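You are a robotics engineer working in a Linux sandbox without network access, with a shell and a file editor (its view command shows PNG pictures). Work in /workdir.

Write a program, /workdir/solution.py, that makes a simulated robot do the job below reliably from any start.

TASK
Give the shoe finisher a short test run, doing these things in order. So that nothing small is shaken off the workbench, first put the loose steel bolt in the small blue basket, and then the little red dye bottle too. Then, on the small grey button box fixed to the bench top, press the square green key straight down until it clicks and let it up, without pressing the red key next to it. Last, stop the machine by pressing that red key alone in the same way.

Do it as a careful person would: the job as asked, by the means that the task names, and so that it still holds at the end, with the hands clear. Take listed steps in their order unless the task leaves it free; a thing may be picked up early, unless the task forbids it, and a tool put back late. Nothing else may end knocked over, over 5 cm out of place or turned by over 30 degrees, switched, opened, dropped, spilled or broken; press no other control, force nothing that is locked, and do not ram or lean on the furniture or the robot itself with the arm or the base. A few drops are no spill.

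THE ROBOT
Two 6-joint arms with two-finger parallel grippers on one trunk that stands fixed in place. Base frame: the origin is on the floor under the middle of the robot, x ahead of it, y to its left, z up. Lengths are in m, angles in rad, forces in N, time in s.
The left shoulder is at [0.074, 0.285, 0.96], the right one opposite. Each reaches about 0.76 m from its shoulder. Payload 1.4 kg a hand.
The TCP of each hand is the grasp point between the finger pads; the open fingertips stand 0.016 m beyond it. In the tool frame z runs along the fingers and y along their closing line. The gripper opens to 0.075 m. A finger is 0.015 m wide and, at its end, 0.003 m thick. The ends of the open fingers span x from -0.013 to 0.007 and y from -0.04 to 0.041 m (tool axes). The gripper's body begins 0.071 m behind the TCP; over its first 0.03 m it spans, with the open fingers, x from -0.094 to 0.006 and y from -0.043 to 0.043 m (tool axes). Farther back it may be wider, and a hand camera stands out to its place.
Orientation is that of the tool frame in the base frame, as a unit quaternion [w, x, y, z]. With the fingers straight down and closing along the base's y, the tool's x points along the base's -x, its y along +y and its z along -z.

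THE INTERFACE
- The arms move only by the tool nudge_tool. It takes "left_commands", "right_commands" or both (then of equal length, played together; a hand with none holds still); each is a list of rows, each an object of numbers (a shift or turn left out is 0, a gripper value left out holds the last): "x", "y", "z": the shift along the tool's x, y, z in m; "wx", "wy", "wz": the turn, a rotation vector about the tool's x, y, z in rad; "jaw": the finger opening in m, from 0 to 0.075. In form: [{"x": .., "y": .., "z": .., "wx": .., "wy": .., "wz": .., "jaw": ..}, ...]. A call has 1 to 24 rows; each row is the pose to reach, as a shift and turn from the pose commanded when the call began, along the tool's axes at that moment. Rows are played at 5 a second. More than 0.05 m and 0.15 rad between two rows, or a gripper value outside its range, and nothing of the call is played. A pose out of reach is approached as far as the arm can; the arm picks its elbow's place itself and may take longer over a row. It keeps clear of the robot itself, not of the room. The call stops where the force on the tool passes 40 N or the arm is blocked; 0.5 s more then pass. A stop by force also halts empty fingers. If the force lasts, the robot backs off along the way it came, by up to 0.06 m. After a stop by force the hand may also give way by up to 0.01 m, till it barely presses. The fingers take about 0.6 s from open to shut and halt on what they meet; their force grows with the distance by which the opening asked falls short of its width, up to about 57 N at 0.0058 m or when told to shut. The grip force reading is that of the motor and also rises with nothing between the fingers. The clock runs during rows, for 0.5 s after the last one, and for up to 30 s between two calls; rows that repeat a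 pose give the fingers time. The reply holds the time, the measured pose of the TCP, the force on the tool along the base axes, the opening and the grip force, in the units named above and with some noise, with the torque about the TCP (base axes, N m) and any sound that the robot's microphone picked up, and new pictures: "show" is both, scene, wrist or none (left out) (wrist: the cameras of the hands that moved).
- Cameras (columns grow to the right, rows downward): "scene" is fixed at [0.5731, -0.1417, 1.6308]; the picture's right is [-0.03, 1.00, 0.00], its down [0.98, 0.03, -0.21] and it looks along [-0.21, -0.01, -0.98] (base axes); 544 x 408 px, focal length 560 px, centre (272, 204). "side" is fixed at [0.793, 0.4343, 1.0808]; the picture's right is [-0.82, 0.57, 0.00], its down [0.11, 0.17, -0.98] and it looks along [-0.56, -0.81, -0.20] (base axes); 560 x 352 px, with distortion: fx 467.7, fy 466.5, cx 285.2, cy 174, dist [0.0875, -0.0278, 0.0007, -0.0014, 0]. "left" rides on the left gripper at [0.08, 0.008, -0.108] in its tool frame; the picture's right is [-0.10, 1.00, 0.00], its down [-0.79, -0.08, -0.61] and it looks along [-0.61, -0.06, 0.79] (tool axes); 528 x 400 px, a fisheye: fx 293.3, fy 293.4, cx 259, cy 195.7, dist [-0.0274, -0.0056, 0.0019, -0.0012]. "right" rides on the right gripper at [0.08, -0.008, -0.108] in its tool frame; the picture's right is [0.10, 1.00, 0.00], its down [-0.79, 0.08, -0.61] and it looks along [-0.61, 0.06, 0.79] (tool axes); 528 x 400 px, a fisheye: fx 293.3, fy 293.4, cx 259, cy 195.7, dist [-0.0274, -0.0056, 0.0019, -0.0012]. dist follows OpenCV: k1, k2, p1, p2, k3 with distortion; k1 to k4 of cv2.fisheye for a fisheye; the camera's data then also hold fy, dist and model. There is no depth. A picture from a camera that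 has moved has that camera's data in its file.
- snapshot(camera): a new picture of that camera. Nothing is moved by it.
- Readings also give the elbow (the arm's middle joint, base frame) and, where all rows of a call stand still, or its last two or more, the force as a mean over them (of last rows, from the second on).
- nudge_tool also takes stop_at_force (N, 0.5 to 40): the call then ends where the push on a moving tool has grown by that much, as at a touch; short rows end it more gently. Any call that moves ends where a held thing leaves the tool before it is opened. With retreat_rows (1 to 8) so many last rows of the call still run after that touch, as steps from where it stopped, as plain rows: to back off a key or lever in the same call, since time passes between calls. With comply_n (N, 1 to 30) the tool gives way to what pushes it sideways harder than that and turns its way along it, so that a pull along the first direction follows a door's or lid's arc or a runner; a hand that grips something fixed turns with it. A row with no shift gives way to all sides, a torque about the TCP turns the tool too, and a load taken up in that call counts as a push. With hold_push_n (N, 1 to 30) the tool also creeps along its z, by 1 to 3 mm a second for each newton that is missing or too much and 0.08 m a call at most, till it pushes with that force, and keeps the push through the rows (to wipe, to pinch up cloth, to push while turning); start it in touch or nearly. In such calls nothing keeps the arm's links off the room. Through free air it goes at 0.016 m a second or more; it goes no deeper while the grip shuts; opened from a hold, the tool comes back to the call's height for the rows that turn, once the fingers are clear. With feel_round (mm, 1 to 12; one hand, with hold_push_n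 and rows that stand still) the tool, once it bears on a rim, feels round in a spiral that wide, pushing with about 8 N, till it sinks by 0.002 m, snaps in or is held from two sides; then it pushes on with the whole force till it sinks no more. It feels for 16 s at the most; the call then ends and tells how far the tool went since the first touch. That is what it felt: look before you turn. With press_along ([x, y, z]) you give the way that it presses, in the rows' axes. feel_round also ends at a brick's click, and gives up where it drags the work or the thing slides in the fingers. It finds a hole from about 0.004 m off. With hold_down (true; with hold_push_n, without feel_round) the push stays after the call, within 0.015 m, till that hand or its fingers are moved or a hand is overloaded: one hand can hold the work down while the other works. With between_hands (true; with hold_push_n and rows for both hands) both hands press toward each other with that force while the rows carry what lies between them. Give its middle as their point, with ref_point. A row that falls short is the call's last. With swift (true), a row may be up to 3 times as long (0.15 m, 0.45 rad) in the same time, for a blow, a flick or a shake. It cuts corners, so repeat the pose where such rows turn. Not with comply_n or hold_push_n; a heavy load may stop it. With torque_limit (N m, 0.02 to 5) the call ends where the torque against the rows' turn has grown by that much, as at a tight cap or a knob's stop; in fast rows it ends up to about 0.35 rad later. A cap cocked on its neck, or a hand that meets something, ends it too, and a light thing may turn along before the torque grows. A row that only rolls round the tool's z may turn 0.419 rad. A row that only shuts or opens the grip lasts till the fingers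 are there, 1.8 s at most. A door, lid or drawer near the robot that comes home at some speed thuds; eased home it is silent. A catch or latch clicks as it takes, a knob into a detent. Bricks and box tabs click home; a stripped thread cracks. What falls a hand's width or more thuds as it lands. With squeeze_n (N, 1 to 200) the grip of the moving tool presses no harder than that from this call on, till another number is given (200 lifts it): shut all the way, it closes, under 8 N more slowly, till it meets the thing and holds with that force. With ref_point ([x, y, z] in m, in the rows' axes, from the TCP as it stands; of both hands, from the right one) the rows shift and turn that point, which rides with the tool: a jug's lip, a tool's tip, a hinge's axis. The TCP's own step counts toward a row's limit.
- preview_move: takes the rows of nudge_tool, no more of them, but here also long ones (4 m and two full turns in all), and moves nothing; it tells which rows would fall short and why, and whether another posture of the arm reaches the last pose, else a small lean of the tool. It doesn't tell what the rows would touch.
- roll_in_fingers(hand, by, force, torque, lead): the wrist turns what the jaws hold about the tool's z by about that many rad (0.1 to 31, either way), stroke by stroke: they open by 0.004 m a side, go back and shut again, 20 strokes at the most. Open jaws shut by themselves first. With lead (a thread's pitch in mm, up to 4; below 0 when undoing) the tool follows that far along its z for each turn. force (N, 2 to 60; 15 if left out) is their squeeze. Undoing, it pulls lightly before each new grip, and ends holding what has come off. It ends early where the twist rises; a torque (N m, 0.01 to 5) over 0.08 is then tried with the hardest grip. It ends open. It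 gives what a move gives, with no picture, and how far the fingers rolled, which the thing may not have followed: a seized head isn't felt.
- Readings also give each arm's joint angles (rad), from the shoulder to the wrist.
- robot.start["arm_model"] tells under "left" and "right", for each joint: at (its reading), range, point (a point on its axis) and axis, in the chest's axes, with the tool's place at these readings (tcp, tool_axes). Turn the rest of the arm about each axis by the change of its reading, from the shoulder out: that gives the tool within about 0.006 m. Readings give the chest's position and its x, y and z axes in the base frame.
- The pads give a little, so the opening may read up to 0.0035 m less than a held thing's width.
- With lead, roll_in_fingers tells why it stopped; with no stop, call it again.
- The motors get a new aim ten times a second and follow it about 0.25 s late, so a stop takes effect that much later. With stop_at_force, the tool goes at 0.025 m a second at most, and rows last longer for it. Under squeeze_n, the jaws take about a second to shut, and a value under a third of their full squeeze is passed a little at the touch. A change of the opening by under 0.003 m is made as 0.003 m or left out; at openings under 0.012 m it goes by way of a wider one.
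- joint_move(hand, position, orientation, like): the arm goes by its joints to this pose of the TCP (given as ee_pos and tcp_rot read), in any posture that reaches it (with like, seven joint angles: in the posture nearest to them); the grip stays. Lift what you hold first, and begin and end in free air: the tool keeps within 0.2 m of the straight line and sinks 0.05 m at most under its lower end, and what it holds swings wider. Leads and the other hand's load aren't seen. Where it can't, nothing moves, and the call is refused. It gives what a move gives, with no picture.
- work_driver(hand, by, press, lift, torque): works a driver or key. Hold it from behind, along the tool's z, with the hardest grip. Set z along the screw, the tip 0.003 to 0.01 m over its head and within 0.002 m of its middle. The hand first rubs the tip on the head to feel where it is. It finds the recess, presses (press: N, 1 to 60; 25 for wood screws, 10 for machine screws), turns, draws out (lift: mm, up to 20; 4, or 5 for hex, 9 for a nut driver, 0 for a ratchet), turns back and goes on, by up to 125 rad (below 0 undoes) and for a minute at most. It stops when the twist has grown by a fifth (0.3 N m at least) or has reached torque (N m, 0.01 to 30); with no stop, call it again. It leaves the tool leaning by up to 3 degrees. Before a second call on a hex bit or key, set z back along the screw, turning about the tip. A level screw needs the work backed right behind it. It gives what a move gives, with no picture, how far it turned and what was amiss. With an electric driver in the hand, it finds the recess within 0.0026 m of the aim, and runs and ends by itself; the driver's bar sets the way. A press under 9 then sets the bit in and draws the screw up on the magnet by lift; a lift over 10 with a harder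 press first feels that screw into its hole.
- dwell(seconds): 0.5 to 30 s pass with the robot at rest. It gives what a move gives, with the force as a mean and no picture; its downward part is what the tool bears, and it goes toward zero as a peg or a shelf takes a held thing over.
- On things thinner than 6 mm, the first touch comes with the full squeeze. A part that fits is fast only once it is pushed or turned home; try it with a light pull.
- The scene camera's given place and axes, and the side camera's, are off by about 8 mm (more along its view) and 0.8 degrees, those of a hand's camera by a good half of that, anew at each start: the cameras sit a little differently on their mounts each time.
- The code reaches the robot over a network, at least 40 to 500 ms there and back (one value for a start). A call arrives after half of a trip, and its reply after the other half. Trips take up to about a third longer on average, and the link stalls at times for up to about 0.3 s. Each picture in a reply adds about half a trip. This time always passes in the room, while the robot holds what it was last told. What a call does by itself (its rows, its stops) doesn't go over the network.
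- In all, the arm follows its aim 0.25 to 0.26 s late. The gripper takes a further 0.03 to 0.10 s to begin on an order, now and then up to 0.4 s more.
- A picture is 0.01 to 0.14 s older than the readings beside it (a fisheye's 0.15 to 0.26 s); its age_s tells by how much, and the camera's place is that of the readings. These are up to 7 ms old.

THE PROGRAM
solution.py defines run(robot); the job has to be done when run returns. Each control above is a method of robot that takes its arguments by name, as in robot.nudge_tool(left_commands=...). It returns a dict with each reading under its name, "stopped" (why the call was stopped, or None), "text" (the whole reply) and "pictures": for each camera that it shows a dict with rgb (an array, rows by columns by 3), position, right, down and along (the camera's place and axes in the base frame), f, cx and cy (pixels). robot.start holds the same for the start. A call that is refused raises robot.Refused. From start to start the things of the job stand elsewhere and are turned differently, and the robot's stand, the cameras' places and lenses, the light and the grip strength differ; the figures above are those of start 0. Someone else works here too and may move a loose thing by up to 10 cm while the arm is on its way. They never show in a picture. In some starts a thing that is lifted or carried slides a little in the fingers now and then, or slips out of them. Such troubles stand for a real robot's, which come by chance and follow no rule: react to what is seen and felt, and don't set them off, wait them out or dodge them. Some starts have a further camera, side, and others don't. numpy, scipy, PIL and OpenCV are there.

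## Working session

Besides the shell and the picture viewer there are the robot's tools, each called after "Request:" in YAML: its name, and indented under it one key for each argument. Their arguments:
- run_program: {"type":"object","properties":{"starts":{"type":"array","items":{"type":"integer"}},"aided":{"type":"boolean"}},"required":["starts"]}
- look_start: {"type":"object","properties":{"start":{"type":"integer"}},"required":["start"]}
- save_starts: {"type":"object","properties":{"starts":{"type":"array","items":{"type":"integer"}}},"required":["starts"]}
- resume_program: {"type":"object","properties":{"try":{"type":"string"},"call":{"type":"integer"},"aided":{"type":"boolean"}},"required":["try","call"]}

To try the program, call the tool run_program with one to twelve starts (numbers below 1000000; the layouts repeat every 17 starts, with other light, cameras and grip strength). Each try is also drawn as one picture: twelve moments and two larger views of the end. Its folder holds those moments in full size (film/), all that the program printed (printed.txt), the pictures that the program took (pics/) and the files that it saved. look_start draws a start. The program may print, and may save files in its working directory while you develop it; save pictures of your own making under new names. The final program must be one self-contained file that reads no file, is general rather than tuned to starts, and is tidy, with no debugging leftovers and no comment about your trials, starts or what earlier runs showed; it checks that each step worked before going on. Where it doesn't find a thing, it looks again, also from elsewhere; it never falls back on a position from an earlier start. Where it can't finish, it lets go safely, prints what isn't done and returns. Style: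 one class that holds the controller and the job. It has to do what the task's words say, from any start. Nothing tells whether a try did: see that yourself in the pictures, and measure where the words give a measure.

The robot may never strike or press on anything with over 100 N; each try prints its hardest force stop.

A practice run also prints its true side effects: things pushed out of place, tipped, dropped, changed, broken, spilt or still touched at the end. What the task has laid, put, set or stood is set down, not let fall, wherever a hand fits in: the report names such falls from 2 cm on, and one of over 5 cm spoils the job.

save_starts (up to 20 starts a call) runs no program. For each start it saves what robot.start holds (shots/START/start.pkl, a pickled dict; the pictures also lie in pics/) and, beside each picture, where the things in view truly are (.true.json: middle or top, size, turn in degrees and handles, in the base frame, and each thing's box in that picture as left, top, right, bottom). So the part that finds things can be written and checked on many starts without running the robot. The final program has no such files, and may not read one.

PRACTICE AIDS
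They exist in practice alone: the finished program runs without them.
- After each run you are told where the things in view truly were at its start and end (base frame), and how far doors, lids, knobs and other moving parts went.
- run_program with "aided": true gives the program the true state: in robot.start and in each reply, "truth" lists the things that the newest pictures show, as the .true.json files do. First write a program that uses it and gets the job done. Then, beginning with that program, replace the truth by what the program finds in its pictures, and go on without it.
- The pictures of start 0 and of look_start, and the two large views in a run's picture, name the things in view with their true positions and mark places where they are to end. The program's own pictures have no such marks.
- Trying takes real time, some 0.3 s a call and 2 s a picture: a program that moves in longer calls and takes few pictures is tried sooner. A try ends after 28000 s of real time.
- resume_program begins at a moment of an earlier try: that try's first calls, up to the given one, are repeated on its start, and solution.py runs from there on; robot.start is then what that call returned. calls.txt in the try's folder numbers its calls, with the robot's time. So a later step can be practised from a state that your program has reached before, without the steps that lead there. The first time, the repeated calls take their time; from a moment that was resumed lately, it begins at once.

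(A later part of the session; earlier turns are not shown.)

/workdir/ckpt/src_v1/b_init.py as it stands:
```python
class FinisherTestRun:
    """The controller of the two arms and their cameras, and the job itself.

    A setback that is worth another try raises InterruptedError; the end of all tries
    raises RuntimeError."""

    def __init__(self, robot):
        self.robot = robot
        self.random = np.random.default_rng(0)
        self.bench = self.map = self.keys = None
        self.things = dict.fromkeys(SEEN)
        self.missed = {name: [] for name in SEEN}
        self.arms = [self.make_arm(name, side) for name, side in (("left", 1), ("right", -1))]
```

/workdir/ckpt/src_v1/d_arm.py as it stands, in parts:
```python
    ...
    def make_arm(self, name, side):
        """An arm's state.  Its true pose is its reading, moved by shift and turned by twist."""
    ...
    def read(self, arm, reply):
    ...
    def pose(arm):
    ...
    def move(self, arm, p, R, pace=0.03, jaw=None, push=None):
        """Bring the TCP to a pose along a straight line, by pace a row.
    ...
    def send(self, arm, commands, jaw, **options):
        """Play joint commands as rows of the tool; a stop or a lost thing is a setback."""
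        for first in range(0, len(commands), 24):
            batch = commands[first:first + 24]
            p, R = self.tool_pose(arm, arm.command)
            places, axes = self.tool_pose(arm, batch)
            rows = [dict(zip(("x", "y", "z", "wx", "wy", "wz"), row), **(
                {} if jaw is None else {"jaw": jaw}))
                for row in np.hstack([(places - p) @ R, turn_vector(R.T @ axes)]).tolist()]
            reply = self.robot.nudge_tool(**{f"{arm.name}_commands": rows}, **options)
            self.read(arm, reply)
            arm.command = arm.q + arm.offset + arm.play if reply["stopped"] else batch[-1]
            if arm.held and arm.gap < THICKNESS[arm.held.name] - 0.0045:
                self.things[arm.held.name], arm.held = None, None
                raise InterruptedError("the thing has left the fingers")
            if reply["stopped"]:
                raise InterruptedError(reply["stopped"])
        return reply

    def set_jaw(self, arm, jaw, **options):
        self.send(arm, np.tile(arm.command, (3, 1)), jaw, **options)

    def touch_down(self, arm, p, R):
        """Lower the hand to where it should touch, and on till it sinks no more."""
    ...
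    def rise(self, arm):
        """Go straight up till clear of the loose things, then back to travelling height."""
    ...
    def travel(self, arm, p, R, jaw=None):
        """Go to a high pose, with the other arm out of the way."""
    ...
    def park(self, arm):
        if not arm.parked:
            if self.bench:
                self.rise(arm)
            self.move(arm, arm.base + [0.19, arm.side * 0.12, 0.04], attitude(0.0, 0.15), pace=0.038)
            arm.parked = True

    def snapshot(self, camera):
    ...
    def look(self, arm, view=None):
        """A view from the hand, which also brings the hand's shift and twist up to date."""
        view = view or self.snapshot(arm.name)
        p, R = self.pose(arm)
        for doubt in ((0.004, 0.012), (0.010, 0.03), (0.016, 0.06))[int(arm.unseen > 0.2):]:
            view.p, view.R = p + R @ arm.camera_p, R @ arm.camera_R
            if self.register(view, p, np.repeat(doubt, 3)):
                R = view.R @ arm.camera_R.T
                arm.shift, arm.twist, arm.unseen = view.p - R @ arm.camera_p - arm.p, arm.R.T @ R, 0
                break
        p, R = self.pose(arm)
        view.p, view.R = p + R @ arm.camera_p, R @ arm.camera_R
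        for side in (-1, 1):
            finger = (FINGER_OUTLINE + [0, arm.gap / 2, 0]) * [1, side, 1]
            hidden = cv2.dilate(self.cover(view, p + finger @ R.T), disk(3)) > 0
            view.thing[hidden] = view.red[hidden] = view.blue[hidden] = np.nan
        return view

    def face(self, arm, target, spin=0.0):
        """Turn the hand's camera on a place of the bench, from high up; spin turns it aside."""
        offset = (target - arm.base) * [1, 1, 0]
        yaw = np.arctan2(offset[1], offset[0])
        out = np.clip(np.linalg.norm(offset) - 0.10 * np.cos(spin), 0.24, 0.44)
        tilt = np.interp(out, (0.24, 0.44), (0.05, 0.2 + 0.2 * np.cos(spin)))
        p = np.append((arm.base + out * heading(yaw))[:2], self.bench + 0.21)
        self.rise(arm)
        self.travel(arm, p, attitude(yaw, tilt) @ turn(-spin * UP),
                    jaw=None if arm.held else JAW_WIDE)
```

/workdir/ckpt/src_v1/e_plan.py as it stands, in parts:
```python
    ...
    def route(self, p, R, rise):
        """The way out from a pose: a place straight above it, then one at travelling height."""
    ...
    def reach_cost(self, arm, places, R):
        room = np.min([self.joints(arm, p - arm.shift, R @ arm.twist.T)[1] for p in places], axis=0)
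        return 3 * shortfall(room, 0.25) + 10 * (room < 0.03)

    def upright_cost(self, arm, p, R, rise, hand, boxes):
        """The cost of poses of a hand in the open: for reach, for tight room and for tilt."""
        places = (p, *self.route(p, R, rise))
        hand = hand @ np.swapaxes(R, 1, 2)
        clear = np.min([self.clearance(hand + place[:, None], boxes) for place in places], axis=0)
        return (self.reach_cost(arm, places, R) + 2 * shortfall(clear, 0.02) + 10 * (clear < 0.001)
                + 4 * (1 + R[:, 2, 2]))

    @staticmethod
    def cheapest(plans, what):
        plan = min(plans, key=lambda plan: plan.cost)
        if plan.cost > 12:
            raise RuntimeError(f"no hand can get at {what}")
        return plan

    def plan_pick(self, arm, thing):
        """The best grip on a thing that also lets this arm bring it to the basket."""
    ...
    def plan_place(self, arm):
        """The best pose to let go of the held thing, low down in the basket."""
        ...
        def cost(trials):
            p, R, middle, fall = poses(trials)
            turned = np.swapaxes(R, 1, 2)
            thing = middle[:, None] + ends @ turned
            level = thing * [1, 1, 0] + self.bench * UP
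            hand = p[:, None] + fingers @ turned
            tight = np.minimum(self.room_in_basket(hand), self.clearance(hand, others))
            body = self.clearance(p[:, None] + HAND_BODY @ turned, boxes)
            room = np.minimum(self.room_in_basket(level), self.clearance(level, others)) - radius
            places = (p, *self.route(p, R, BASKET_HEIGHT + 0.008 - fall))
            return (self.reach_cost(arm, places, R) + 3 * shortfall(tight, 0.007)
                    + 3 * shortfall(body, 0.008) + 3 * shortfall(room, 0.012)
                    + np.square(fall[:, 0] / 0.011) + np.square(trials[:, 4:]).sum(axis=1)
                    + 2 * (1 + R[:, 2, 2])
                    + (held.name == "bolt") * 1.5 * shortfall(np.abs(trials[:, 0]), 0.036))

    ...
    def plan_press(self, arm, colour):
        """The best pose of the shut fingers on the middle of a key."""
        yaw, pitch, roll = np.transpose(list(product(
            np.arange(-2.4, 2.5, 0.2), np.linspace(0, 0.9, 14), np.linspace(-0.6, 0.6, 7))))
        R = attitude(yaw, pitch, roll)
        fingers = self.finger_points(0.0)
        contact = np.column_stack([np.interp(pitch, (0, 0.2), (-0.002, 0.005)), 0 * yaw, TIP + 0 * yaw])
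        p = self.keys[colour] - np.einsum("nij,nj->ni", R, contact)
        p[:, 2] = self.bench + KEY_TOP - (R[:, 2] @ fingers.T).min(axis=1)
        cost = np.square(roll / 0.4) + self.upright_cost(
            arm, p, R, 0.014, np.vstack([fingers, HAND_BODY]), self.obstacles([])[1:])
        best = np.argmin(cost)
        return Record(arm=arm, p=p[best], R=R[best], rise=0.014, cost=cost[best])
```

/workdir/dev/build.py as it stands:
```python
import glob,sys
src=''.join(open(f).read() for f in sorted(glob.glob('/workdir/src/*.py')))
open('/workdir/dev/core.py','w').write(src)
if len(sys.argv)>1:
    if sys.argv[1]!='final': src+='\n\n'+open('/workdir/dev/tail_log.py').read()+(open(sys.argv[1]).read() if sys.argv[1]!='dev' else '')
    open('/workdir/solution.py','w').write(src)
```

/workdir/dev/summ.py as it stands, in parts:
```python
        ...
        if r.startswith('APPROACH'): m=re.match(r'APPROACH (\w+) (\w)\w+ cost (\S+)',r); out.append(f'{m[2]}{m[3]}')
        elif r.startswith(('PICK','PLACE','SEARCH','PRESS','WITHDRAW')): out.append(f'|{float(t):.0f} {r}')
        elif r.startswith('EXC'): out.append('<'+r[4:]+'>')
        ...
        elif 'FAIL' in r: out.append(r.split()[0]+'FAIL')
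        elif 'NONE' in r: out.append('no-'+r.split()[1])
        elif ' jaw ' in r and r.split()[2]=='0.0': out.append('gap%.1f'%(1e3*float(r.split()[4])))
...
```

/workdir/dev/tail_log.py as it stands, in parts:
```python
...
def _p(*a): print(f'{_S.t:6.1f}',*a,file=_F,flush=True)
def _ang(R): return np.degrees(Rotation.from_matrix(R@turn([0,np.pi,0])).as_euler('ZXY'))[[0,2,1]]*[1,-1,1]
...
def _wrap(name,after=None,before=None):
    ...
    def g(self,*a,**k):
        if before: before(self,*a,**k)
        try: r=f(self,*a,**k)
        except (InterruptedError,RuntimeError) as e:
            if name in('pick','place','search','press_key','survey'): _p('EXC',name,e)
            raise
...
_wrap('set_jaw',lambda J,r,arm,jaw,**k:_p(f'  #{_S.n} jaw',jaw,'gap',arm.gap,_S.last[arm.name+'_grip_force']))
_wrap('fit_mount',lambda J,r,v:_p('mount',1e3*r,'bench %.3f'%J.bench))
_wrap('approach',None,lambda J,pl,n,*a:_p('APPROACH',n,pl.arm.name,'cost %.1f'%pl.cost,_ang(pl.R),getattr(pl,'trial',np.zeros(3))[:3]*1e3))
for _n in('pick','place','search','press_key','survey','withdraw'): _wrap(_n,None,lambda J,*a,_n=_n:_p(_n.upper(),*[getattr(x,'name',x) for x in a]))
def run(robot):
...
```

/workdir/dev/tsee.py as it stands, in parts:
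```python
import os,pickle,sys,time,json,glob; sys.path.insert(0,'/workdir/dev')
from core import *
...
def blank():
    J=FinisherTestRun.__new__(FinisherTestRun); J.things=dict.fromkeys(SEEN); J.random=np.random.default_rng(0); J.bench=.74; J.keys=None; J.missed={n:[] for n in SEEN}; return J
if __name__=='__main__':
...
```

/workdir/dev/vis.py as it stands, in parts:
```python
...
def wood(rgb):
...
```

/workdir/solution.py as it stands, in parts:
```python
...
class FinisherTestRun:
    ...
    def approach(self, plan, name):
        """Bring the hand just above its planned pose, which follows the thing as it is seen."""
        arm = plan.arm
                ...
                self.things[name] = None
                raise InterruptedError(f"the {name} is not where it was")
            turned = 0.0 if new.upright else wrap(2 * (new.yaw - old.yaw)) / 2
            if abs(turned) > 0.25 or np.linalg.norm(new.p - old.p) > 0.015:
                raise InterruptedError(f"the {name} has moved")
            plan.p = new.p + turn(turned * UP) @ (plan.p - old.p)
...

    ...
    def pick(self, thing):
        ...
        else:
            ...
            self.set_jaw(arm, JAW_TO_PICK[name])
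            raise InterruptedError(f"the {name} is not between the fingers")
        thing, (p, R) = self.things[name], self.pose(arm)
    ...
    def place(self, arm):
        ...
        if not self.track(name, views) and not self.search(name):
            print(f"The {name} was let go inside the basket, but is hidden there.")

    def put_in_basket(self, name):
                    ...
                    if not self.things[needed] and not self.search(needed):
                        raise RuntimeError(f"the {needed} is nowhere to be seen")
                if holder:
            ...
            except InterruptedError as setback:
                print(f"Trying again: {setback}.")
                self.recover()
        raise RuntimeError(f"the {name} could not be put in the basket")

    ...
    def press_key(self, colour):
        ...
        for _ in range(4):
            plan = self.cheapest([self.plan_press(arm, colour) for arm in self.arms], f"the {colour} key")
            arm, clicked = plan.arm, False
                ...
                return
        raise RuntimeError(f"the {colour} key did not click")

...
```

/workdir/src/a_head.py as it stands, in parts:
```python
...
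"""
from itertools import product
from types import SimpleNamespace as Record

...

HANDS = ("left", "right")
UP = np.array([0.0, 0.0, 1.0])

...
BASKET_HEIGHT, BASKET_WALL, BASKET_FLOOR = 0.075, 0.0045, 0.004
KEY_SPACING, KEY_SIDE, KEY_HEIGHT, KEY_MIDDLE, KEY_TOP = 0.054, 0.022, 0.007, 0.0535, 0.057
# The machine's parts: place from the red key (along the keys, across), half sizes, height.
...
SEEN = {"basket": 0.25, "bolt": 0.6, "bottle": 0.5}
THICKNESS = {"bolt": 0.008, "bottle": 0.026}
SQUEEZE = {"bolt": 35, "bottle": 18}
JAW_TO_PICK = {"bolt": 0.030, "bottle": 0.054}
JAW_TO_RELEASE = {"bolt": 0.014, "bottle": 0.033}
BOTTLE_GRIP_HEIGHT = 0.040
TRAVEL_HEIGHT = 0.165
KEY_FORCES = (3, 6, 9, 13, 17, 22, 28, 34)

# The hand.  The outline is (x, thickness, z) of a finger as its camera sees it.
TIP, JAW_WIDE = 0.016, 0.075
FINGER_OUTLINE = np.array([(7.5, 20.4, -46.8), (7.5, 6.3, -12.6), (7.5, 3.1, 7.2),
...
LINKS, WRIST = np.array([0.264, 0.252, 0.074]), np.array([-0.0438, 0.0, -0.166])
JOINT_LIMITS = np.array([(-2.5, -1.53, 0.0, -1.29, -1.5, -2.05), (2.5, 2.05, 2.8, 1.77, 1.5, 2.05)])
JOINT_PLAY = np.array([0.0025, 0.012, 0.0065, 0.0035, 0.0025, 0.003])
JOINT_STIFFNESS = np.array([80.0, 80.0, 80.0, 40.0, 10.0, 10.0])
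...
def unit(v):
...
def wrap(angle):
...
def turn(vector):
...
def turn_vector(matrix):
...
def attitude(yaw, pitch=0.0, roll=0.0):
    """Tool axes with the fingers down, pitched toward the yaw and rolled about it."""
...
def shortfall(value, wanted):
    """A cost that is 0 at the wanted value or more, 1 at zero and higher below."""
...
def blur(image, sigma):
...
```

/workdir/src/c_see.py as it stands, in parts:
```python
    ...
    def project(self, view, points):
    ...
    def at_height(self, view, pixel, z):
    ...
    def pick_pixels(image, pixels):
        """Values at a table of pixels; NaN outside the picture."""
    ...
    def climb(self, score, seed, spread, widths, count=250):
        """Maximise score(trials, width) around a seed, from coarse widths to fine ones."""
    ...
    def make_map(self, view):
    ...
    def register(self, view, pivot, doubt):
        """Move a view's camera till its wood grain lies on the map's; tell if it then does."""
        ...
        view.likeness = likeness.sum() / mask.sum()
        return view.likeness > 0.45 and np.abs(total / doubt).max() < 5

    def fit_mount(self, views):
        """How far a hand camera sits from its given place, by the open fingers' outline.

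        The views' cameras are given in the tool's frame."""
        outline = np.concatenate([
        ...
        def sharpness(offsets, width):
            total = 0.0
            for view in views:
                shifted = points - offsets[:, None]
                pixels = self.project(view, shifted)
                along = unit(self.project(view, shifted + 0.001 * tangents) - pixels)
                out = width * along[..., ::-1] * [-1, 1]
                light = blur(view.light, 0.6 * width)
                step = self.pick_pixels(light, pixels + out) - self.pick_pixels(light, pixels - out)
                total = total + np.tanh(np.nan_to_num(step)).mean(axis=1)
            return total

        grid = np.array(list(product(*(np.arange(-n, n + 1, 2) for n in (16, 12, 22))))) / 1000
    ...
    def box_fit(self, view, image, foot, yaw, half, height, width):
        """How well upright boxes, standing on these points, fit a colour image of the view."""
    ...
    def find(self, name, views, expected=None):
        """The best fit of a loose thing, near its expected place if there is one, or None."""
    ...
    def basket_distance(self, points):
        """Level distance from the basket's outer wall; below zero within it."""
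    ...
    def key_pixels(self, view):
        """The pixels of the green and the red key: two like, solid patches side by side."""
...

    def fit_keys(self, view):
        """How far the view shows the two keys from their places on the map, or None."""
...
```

```bash
cd /workdir && python - <<'EOF'
def sub(path, pairs):
    s=open(path).read()
    for a,b in pairs:
        assert s.count(a)==1,(path,a,s.count(a))
        s=s.replace(a,b)
    open(path,'w').write(s)

sub('src/a_head.py',[
("KEY_SPACING, KEY_SIDE, KEY_HEIGHT, KEY_MIDDLE, KEY_TOP = 0.054, 0.022, 0.007, 0.0535, 0.057",
 "KEY_SPACING, KEY_SIDE, KEY_HEIGHT, KEY_LEVEL = 0.054, 0.0205, 0.0055, 0.0535"),
('HANDS = ("left", "right")\n',''),
("KEY_FORCES = (3, 6, 9, 13, 17, 22, 28, 34)","KEY_FORCES = (0, 3, 6, 9, 13, 17, 21, 25, 29, 33)"),
("TRAVEL_HEIGHT = 0.165","TRAVEL_HEIGHT, VIEWING_HEIGHT = 0.165, 0.21"),
("TIP, JAW_WIDE = 0.016, 0.075","TIP, JAW_WIDE, JAW_EMPTY = 0.016, 0.075, 0.0035"),
("JOINT_LIMITS = np.array([(-2.5, -1.53, 0.0, -1.29, -1.5, -2.05), (2.5, 2.05, 2.8, 1.77, 1.5, 2.05)])",
 "JOINT_LIMITS = np.array([(-2.5, -1.53, 0.0, -1.29, -1.5, -2.05),\n                         (2.5, 2.05, 2.8, 1.77, 1.5, 2.05)])"),
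])
s=open('src/b_init.py').read()
s=s[:s.index("        self.bench = self.map")]+'''        self.arms = [self.make_arm(name, side) for name, side in (("left", 1), ("right", -1))]
        self.bench = max(arm.p[2] for arm in self.arms) - 0.25  # a guess, till it is measured
        self.map = self.keys = None
        self.things = dict.fromkeys(SEEN)  # where each was last seen
        self.lost = set(SEEN)  # those that have to be searched for
        self.missed = {name: [] for name in SEEN}  # where a closer look did not show them
        self.tried = []  # the plans that were begun
        self.to_do = {"bolt": "put the bolt in the basket",
                      "bottle": "put the dye bottle in the basket",
                      "green": "press the green key", "red": "press the red key"}

'''
open('src/b_init.py','w').write(s)

s=open('src/c_see.py').read()
s=s[:s.index("    def fit_keys(")]+'''    def find_keys(self, view):
        """Place the keys, and with them the bench top, by their spacing in a view."""
        pixels = self.key_pixels(view)
        if pixels:
            green, red = (self.at_height(view, pixel, view.p[2] - 1.0) for pixel in pixels)
            level = view.p[2] - KEY_SPACING / np.linalg.norm(green - red)
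            self.keys = {colour: self.at_height(view, pixel, level)
                         for colour, pixel in zip(("green", "red"), pixels)}
            self.bench = level - KEY_LEVEL
        return bool(pixels)

    def fit_keys(self, view):
        """How far a close view shows the two keys from their places on the map, or None."""
        along = self.keys["red"] - self.keys["green"]

        def fit(shifts, width):
            yaw = np.full(len(shifts), np.arctan2(along[1], along[0]))
            return np.mean([
                self.box_fit(view, image, self.keys[colour] - KEY_HEIGHT / 2 * UP + shifts, yaw,
                             (KEY_SIDE / 2,) * 2, KEY_HEIGHT, width)
                for colour, image in (("green", view.key_green), ("red", view.key_red))], axis=0)

        def score(shifts, width):
            return fit(shifts, width) * np.exp(-np.square(shifts / 0.05).sum(axis=1))

        grid = np.array(list(product(*(np.arange(-n, n + 1, 3) for n in (24, 24, 12))))) / 1000
        shift = self.climb(score, grid[np.argmax(score(grid, 0.003))], [0.003] * 3,
                           np.array([3, 2.5, 2, 1.5, 1, 1, 1]) / 1000)
        view.key_fit = fit(shift[None], 0.0015)[0]
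        return shift if view.key_fit > 0.55 else None
'''
open('src/c_see.py','w').write(s)
sub('src/c_see.py',[("view.likeness > 0.45","view.likeness > 0.52")])

sub('src/d_arm.py',[
('''            if arm.held and arm.gap < THICKNESS[arm.held.name] - 0.0045:
                self.things[arm.held.name], arm.held = None, None
                raise InterruptedError("the thing has left the fingers")
''','''            if arm.held and arm.gap < JAW_EMPTY:
                name, arm.held = arm.held.name, None
                raise InterruptedError(f"the {name} has left the fingers")
'''),
('''            if self.bench:
                self.rise(arm)
            self.move(arm, arm.base + [0.19, arm.side * 0.12, 0.04], attitude(0.0, 0.15), pace=0.038)
''','''            self.rise(arm)
            rest = arm.base + [0.19, arm.side * 0.12, 0.04]
            self.move(arm, rest, attitude(0.0, 0.15), pace=0.038)
'''),
("            if self.register(view, p, np.repeat(doubt, 3)):\n                R = view.R @ arm.camera_R.T\n                arm.shift, arm.twist, arm.unseen = view.p - R @ arm.camera_p - arm.p, arm.R.T @ R, 0\n",
 "            if self.map and self.register(view, p, np.repeat(doubt, 3)):\n                R = view.R @ arm.camera_R.T\n                arm.shift, arm.twist = view.p - R @ arm.camera_p - arm.p, arm.R.T @ R\n                arm.unseen = 0.0\n"),
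("            view.thing[hidden] = view.red[hidden] = view.blue[hidden] = np.nan\n",
 "            for image in (view.thing, view.red, view.blue, view.key_green, view.key_red):\n                image[hidden] = np.nan\n"),
("self.bench + 0.21)","self.bench + VIEWING_HEIGHT)"),
])

sub('src/e_plan.py',[
('''    def upright_cost(self''','''    def repeat_cost(self, arm, p, R):
        """A pose that was tried before and has not worked is avoided."""
        return sum(3 * np.exp(-np.square((p - plan.p) / 0.02).sum(axis=1)
                              - np.square((R - plan.R) / 0.5).sum(axis=(1, 2)))
                   for plan in self.tried if plan.arm is arm)

    def upright_cost(self'''),
('''        return (self.reach_cost(arm, places, R) + 2 * shortfall(clear, 0.02) + 10 * (clear < 0.001)
                + 4 * (1 + R[:, 2, 2]))
''','''        return (self.reach_cost(arm, places, R) + self.repeat_cost(arm, p, R)
                + 2 * shortfall(clear, 0.02) + 6 * (clear < 0.001) + 4 * (1 + R[:, 2, 2]))
'''),
("        if plan.cost > 12:\n","        if plan.cost > WORST_COST:\n"),
("return 3 * shortfall(room, 0.25) + 10 * (room < 0.03)","return 3 * shortfall(room, 0.25) + WORST_COST * (room < 0.03)"),
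('''            return (self.reach_cost(arm, places, R) + 3 * shortfall(tight, 0.007)
''','''            return (self.reach_cost(arm, places, R) + self.repeat_cost(arm, p, R)
                    + 3 * shortfall(tight, 0.007)
'''),
("p[:, 2] = self.bench + KEY_TOP - (R[:, 2] @ fingers.T).min(axis=1)","p[:, 2] = self.keys[colour][2] + KEY_HEIGHT / 2 - (R[:, 2] @ fingers.T).min(axis=1)"),
])
sub('src/a_head.py',[("KEY_FORCES = (","WORST_COST = 15\nKEY_FORCES = (")])
EOF
cat > src/f_job.py <<'EOF'

    # ------------------------------------------------------------------ keeping track

    def overview(self):
        for arm in self.arms:
            self.park(arm)
        return self.snapshot("scene")

    def sweep(self, basket=None, everywhere=True):
        """Views from the hands: into the basket from three sides, then all over the bench."""
        sights = [(basket.p, spin) for spin in (0.0, 1.5, -1.5) if basket]
        sights += [(np.array([x, y, self.bench]), 0.0)
                   for y in (0.0, -0.22, 0.22, -0.45, 0.45) for x in (0.38, 0.56) if everywhere]
        for place, spin in sights:
            arm = min(self.arms, key=lambda arm: np.linalg.norm(place - arm.base) + bool(arm.held))
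            self.face(arm, place, spin)
            yield self.look(arm)

    def survey(self):
        """Find the keys, map the bench, calibrate both hands and find the loose things."""
        scene = self.overview()
        in_scene = self.find_keys(scene)
        if not in_scene and not any(self.find_keys(view) for view in self.sweep()):
            raise RuntimeError("the green and red keys are nowhere to be seen")
        self.make_map(scene)
        views = [scene]
        for arm in self.arms:
            self.face(arm, self.keys["green"] * [0.75, 0.5, 1])
            view = self.snapshot(arm.name)
            view.p, view.R = arm.camera_p, arm.camera_R
            arm.camera_p = arm.camera_p + self.fit_mount(view)
            views.append(self.look(arm, view))
        if not in_scene:
            self.map_keys(chain(views[1:], self.sweep()))
        for name in self.things:
            self.track(name, views)

    def map_keys(self, views):
        """Take the keys' places on the map from the first of these views that shows them."""
        for view in views:
            pixels = view.registered and self.key_pixels(view)
            if pixels:
                self.keys = {colour: self.at_height(view, pixel, self.bench + KEY_LEVEL)
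                             for colour, pixel in zip(("green", "red"), pixels)}
                return

    def track(self, name, views):
        """Bring a thing's place up to date if the views show it; a basket takes its load along."""
        old = self.things[name]
        new = self.find(name, views, None if name in self.lost else old.p)
        if not new:
            return None
        if old and name == "basket":
            turned = wrap(2 * (new.yaw - old.yaw)) / 2
            new.yaw = old.yaw + turned
            for load in filter(None, (self.things["bolt"], self.things["bottle"])):
                if self.basket_distance(load.p) < 0:
                    load.p, load.yaw = new.p + turn(turned * UP) @ (load.p - old.p), load.yaw + turned
        self.things[name] = new
        self.lost.discard(name)
        return new

    def search(self, name):
        """Look for a thing from above, then with the hands; tell if it is found."""
        scene = self.overview()
        if name != "basket":
            self.track("basket", [scene])
        return bool(self.track(name, [scene])) or any(
            self.track(name, [scene, view])
            for view in self.sweep(self.things["basket"], everywhere=name in self.lost))

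    def approach(self, plan, name):
        """Bring the hand just above its planned pose, which follows the thing as it is seen."""
        arm = plan.arm
        self.tried.append(plan)
        self.travel(arm, self.route(plan.p, plan.R, plan.rise)[1], plan.R,
                    jaw=None if arm.held else JAW_TO_PICK[name])
        for step in range(5):
            old = self.things[name]
            new = self.track(name, [self.look(arm)])
            if not new:
                self.missed[name].append(old.p)
                self.lost.add(name)
                raise InterruptedError(f"the {name} is not where it was")
            turned = 0.0 if new.upright else wrap(2 * (new.yaw - old.yaw)) / 2
            if (abs(turned) > 0.25 or np.linalg.norm(new.p - old.p) > 0.015
                    or new.upright != old.upright):
                raise InterruptedError(f"the {name} has moved")
            plan.p = new.p + turn(turned * UP) @ (plan.p - old.p)
            plan.R = turn(turned * UP) @ plan.R
            if step and self.is_at(arm, plan.p + plan.rise * UP, plan.R):
                return
            self.move(arm, plan.p + plan.rise * UP, plan.R, pace=0.02)

    def is_at(self, arm, p, R):
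        now_p, now_R = self.pose(arm)
        error = (now_p - p) @ attitude(np.arctan2(-R[0, 1], R[1, 1]))
        return (np.linalg.norm(error / [0.004, 0.002, 0.008]) < 1
                and np.linalg.norm(turn_vector(now_R @ R.T)) < 0.04)

    def sight_keys(self, arm):
        """Look from the hand and, where the keys show well, go by them rather than the wood."""
        shift = self.fit_keys(self.look(arm))
        if shift is not None:
            arm.shift, arm.unseen = arm.shift - shift, 0.0

    # ------------------------------------------------------------------ the job

    def pick(self, name):
        thing = self.things[name]
        plan = self.cheapest([self.plan_pick(arm, thing) for arm in self.arms], f"the {name}")
        arm = plan.arm
        self.approach(plan, name)
        if thing.upright:
            self.move(arm, plan.p, plan.R, pace=0.012)
        else:
            self.touch_down(arm, plan.p, plan.R)
        self.look(arm)
        self.set_jaw(arm, 0.0, squeeze_n=SQUEEZE[name])
        self.lost.add(name)
        if not JAW_EMPTY < arm.gap < THICKNESS[name] + 0.008:
            self.set_jaw(arm, JAW_TO_PICK[name])
            raise InterruptedError(f"the {name} is not between the fingers")
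        thing, self.things[name], (p, R) = self.things[name], None, self.pose(arm)
        arm.held = Record(name=name, upright=thing.upright, home=plan, up=R[2],
                          p=(thing.p - p) @ R * [1, 0, 1], axis=unit(thing.axis @ R * [1, 0, 1]))
        self.rise(arm)

    def place(self, arm):
        name, plan = arm.held.name, self.plan_place(arm)
        if plan.cost > WORST_COST:
            self.put_back(arm)
            raise InterruptedError(f"this grip does not get the {name} into the basket")
        self.approach(plan, "basket")
        self.move(arm, plan.p + 0.022 * UP, plan.R, pace=0.012)
        self.look(arm)
        if arm.held.upright:
            self.touch_down(arm, plan.p, plan.R)
        else:
            self.move(arm, plan.p, plan.R, pace=0.008, push=0)
        self.look(arm)
        p, R = self.pose(arm)
        if np.linalg.norm(p - plan.p) > 0.02:
            raise InterruptedError(f"the {name} does not get down into the basket")
        held, arm.held = arm.held, None
        self.set_jaw(arm, JAW_TO_RELEASE[name])
        axis = R @ held.axis
        self.things[name] = Record(name=name, upright=held.upright, p=p + R @ held.p, axis=axis,
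                                   yaw=np.arctan2(axis[1], axis[0]))
        self.lost.discard(name)
        self.move(arm, plan.p + 0.03 * UP, plan.R, pace=0.008)
        self.rise(arm)
        views = [self.look(arm), self.overview()]
        self.track("basket", views)
        if not self.track(name, views) and not self.search(name):
            print(f"The {name} was let go inside the basket, but is hidden there.")

    def put_back(self, arm):
        """Set the held thing down where it was taken."""
        name, home = arm.held.name, arm.held.home
        above, hover = self.route(home.p, home.R, home.rise)
        self.rise(arm)
        self.travel(arm, hover, home.R)
        self.look(arm)
        self.move(arm, above, home.R, pace=0.02)
        self.touch_down(arm, home.p, home.R)
        arm.held = None
        self.set_jaw(arm, JAW_TO_PICK[name])
        self.rise(arm)

    def put_in_basket(self, name):
        for _ in range(20):
            try:
                holder = next((arm for arm in self.arms if arm.held), None)
                for needed in ("basket",) if holder else ("basket", name):
                    if needed in self.lost and not self.search(needed):
                        raise RuntimeError(f"the {needed} is nowhere to be seen")
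                if holder:
                    self.place(holder)
                elif self.basket_distance(self.things[name].p) > 0:
                    self.pick(name)
                else:
                    del self.to_do[name]
                    return
            except InterruptedError as setback:
                self.recover(setback)
        raise RuntimeError(f"the {name} could not be put in the basket")

    def recover(self, setback):
        """Lift both hands clear; a further stop on the way up does not end that."""
        print(f"Trying again: {setback}.")
        for arm, _ in product(self.arms, range(3)):
            with suppress(InterruptedError):
                self.rise(arm)

    def press(self, plan, colour):
        """Press a key straight down, harder step by step, till it clicks; seat it and let it up."""
        arm, (above, hover) = plan.arm, self.route(plan.p, plan.R, plan.rise)
        self.tried.append(plan)
        self.travel(arm, hover, plan.R, jaw=0.0)
        for step in range(5):
            self.sight_keys(arm)
            if arm.unseen > 0.3:
                raise InterruptedError(f"the hand cannot see where it is over the {colour} key")
            if step and self.is_at(arm, above, plan.R):
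                break
            self.move(arm, above, plan.R, pace=0.02)
        bottom = plan.p - 0.006 * UP
        for force in KEY_FORCES:
            reply = self.move(arm, bottom, plan.R, pace=0.008, push=force)
            if "click" in str(reply.get("heard")):
                del self.to_do[colour]
                self.move(arm, bottom, plan.R, pace=0.008, push=force + 4)
                break
            self.sight_keys(arm)
            if np.linalg.norm((self.pose(arm)[0] - plan.p)[:2]) > 0.4 * KEY_SIDE:
                break
        self.move(arm, plan.p, plan.R, pace=0.015, push=0)
        self.move(arm, above, plan.R, pace=0.01)
        self.rise(arm)

    def press_key(self, colour):
        for _ in range(6):
            plans = [self.plan_press(arm, colour) for arm in self.arms]
            try:
                self.press(self.cheapest(plans, f"the {colour} key"), colour)
            except InterruptedError as setback:
                self.recover(setback)
            if colour not in self.to_do:
                return
        raise RuntimeError(f"the {colour} key did not click")

    def withdraw(self):
        """Set down whatever is still held, and park both arms."""
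        for arm in self.arms:
            try:
                if arm.held:
                    self.put_back(arm)
                self.park(arm)
            except (InterruptedError, self.robot.Refused) as failure:
                print(f"The {arm.name} arm is not parked: {failure}.")

    def run(self):
        try:
            self.survey()
            self.put_in_basket("bolt")
            self.put_in_basket("bottle")
            try:
                self.press_key("green")
            finally:  # the machine may be running even if no click was heard
                self.press_key("red")
        except (RuntimeError, InterruptedError, self.robot.Refused) as failure:
            print(f"Stopped: {failure}. Not done: {', '.join(self.to_do.values())}.")
        self.withdraw()


def run(robot):
    FinisherTestRun(robot).run()
EOF
python - <<'EOF'
def sub(path, pairs):
    s=open(path).read()
    for a,b in pairs:
        assert s.count(a)==1,(path,a,s.count(a))
        s=s.replace(a,b)
    open(path,'w').write(s)
import os; os.chdir('/workdir')
sub('src/a_head.py',[("from itertools import product\n","from contextlib import suppress\nfrom itertools import chain, product\n")])
sub('src/c_see.py',[
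('''    def fit_mount(self, views):''','''    def fit_mount(self, view):'''),
("The views' cameras are given in the tool's frame.","The view's camera is given in the tool's frame."),
('''            total = 0.0
            for view in views:
                shifted = points - offsets[:, None]
                pixels = self.project(view, shifted)
                along = unit(self.project(view, shifted + 0.001 * tangents) - pixels)
                out = width * along[..., ::-1] * [-1, 1]
                light = blur(view.light, 0.6 * width)
                step = self.pick_pixels(light, pixels + out) - self.pick_pixels(light, pixels - out)
                total = total + np.tanh(np.nan_to_num(step)).mean(axis=1)
            return total
''','''            shifted = points - offsets[:, None]
            pixels = self.project(view, shifted)
            along = unit(self.project(view, shifted + 0.001 * tangents) - pixels)
            out = width * along[..., ::-1] * [-1, 1]
            light = blur(view.light, 0.6 * width)
            step = self.pick_pixels(light, pixels + out) - self.pick_pixels(light, pixels - out)
            return np.tanh(np.nan_to_num(step)).mean(axis=1)
''')])
sub('src/d_arm.py',[
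("            if self.map and self.register(view, p, np.repeat(doubt, 3)):\n",
 "            view.registered = self.map and self.register(view, p, np.repeat(doubt, 3))\n            if view.registered:\n")])
s=open('dev/tail_log.py').read()
s=s.replace("if name in('pick','place','search','press_key','survey')","if name in('pick','place','search','press','survey')")
s=s.replace("_wrap('fit_mount'","_wrap('fit_keys',lambda J,r,v:_p('  keys %.2f'%v.key_fit,'NOKEY' if r is None else 1e3*r))\n_wrap('press',None,lambda J,pl,c:_p('APPROACH',c,pl.arm.name,'cost %.1f'%pl.cost,_ang(pl.R)))\n_wrap('fit_mount'")
s=s.replace("for _n in('pick','place','search','press_key','survey','withdraw')","for _n in('pick','place','search','press_key','survey','withdraw','put_back')")
open('dev/tail_log.py','w').write(s)
s=open('dev/summ.py').read()
s=s.replace("'WITHDRAW')","'WITHDRAW','PUT_BACK')").replace("        elif 'NONE' in r","        elif 'NOKEY' in r: out.append('nk')\n        elif 'NONE' in r")
open('dev/summ.py','w').write(s)
s=open('dev/tsee.py').read().replace("J.missed={n:[] for n in SEEN};","J.missed={n:[] for n in SEEN}; J.lost=set(SEEN); J.tried=[];"); open('dev/tsee.py','w').write(s)
EOF
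python dev/build.py dev && python -m pyflakes solution.py 2>/dev/null; python dev/tplan.py 14 15 4; python dev/tsee.py 0 6
```

```text
14  |bol l  0.0 [75. -1.  0.]>  2.3 [ 66.   1. -12.] s-25 f10 c4 |bot l  0.2 [-0. 19.  0.]>  0.4 [-34.  20.   0.] s 21 f 0 c6 |red r  1.3 [34. 48.  0.] 3s
15  |bol r  1.3 [ 72.  15. -11.]>  0.9 [ 99.   4. -10.] s-25 f 5 c5 |bot r  0.3 [30. 23.  0.]>  0.2 [ 1. 23.  0.] s 25 f 0 c9 |red r  0.5 [11. 28.  0.] 3s
 4  |bol l  0.8 [-70.  23.   6.]>  1.9 [-42.  26.   4.] s-21 f 9 c4 |bot l  0.6 [30. 28.  0.]>  5.6 [-47.  31.   0.] s 25 f 0 c3 |red r  0.5 [11. 28.  0.] 3s
 0 0.749 e64 [-11. -17.] | 1.00 3 | 0.93 3 | 0.78 1
 1 0.749 e55 [-6. -6.] | 0.35 2 | 0.97 2 | 0.73 2
 2 0.740 e157 [20. 11.] | 0.99 2 | 0.98 2 | 0.78 1
 3 0.743 e91 [-2.  7.] | 0.58 3 | 0.89 3 | 0.71 4
 4 0.745 e55 [-7. -2.] | 1.00 1 | 0.92 2 | 0.78 4
 5 0.744 e138 [9. 4.] | 0.96 1 | 0.99 2 | 0.69 3
```

```bash
cd /workdir && python - <<'EOF'
s=open('src/d_arm.py').read()
a='''        self.send(arm, np.tile(arm.command, (3, 1)), jaw, **options)
'''
b='''        """Open or shut the fingers, again if the call is stopped before they are there."""
        for _ in range(3):
            with suppress(InterruptedError):
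                self.send(arm, np.tile(arm.command, (3, 1)), jaw, **options)
                return
'''
assert a in s
open('src/d_arm.py','w').write(s.replace(a,b))
EOF
python dev/build.py dev
```

```text
(no output)
```

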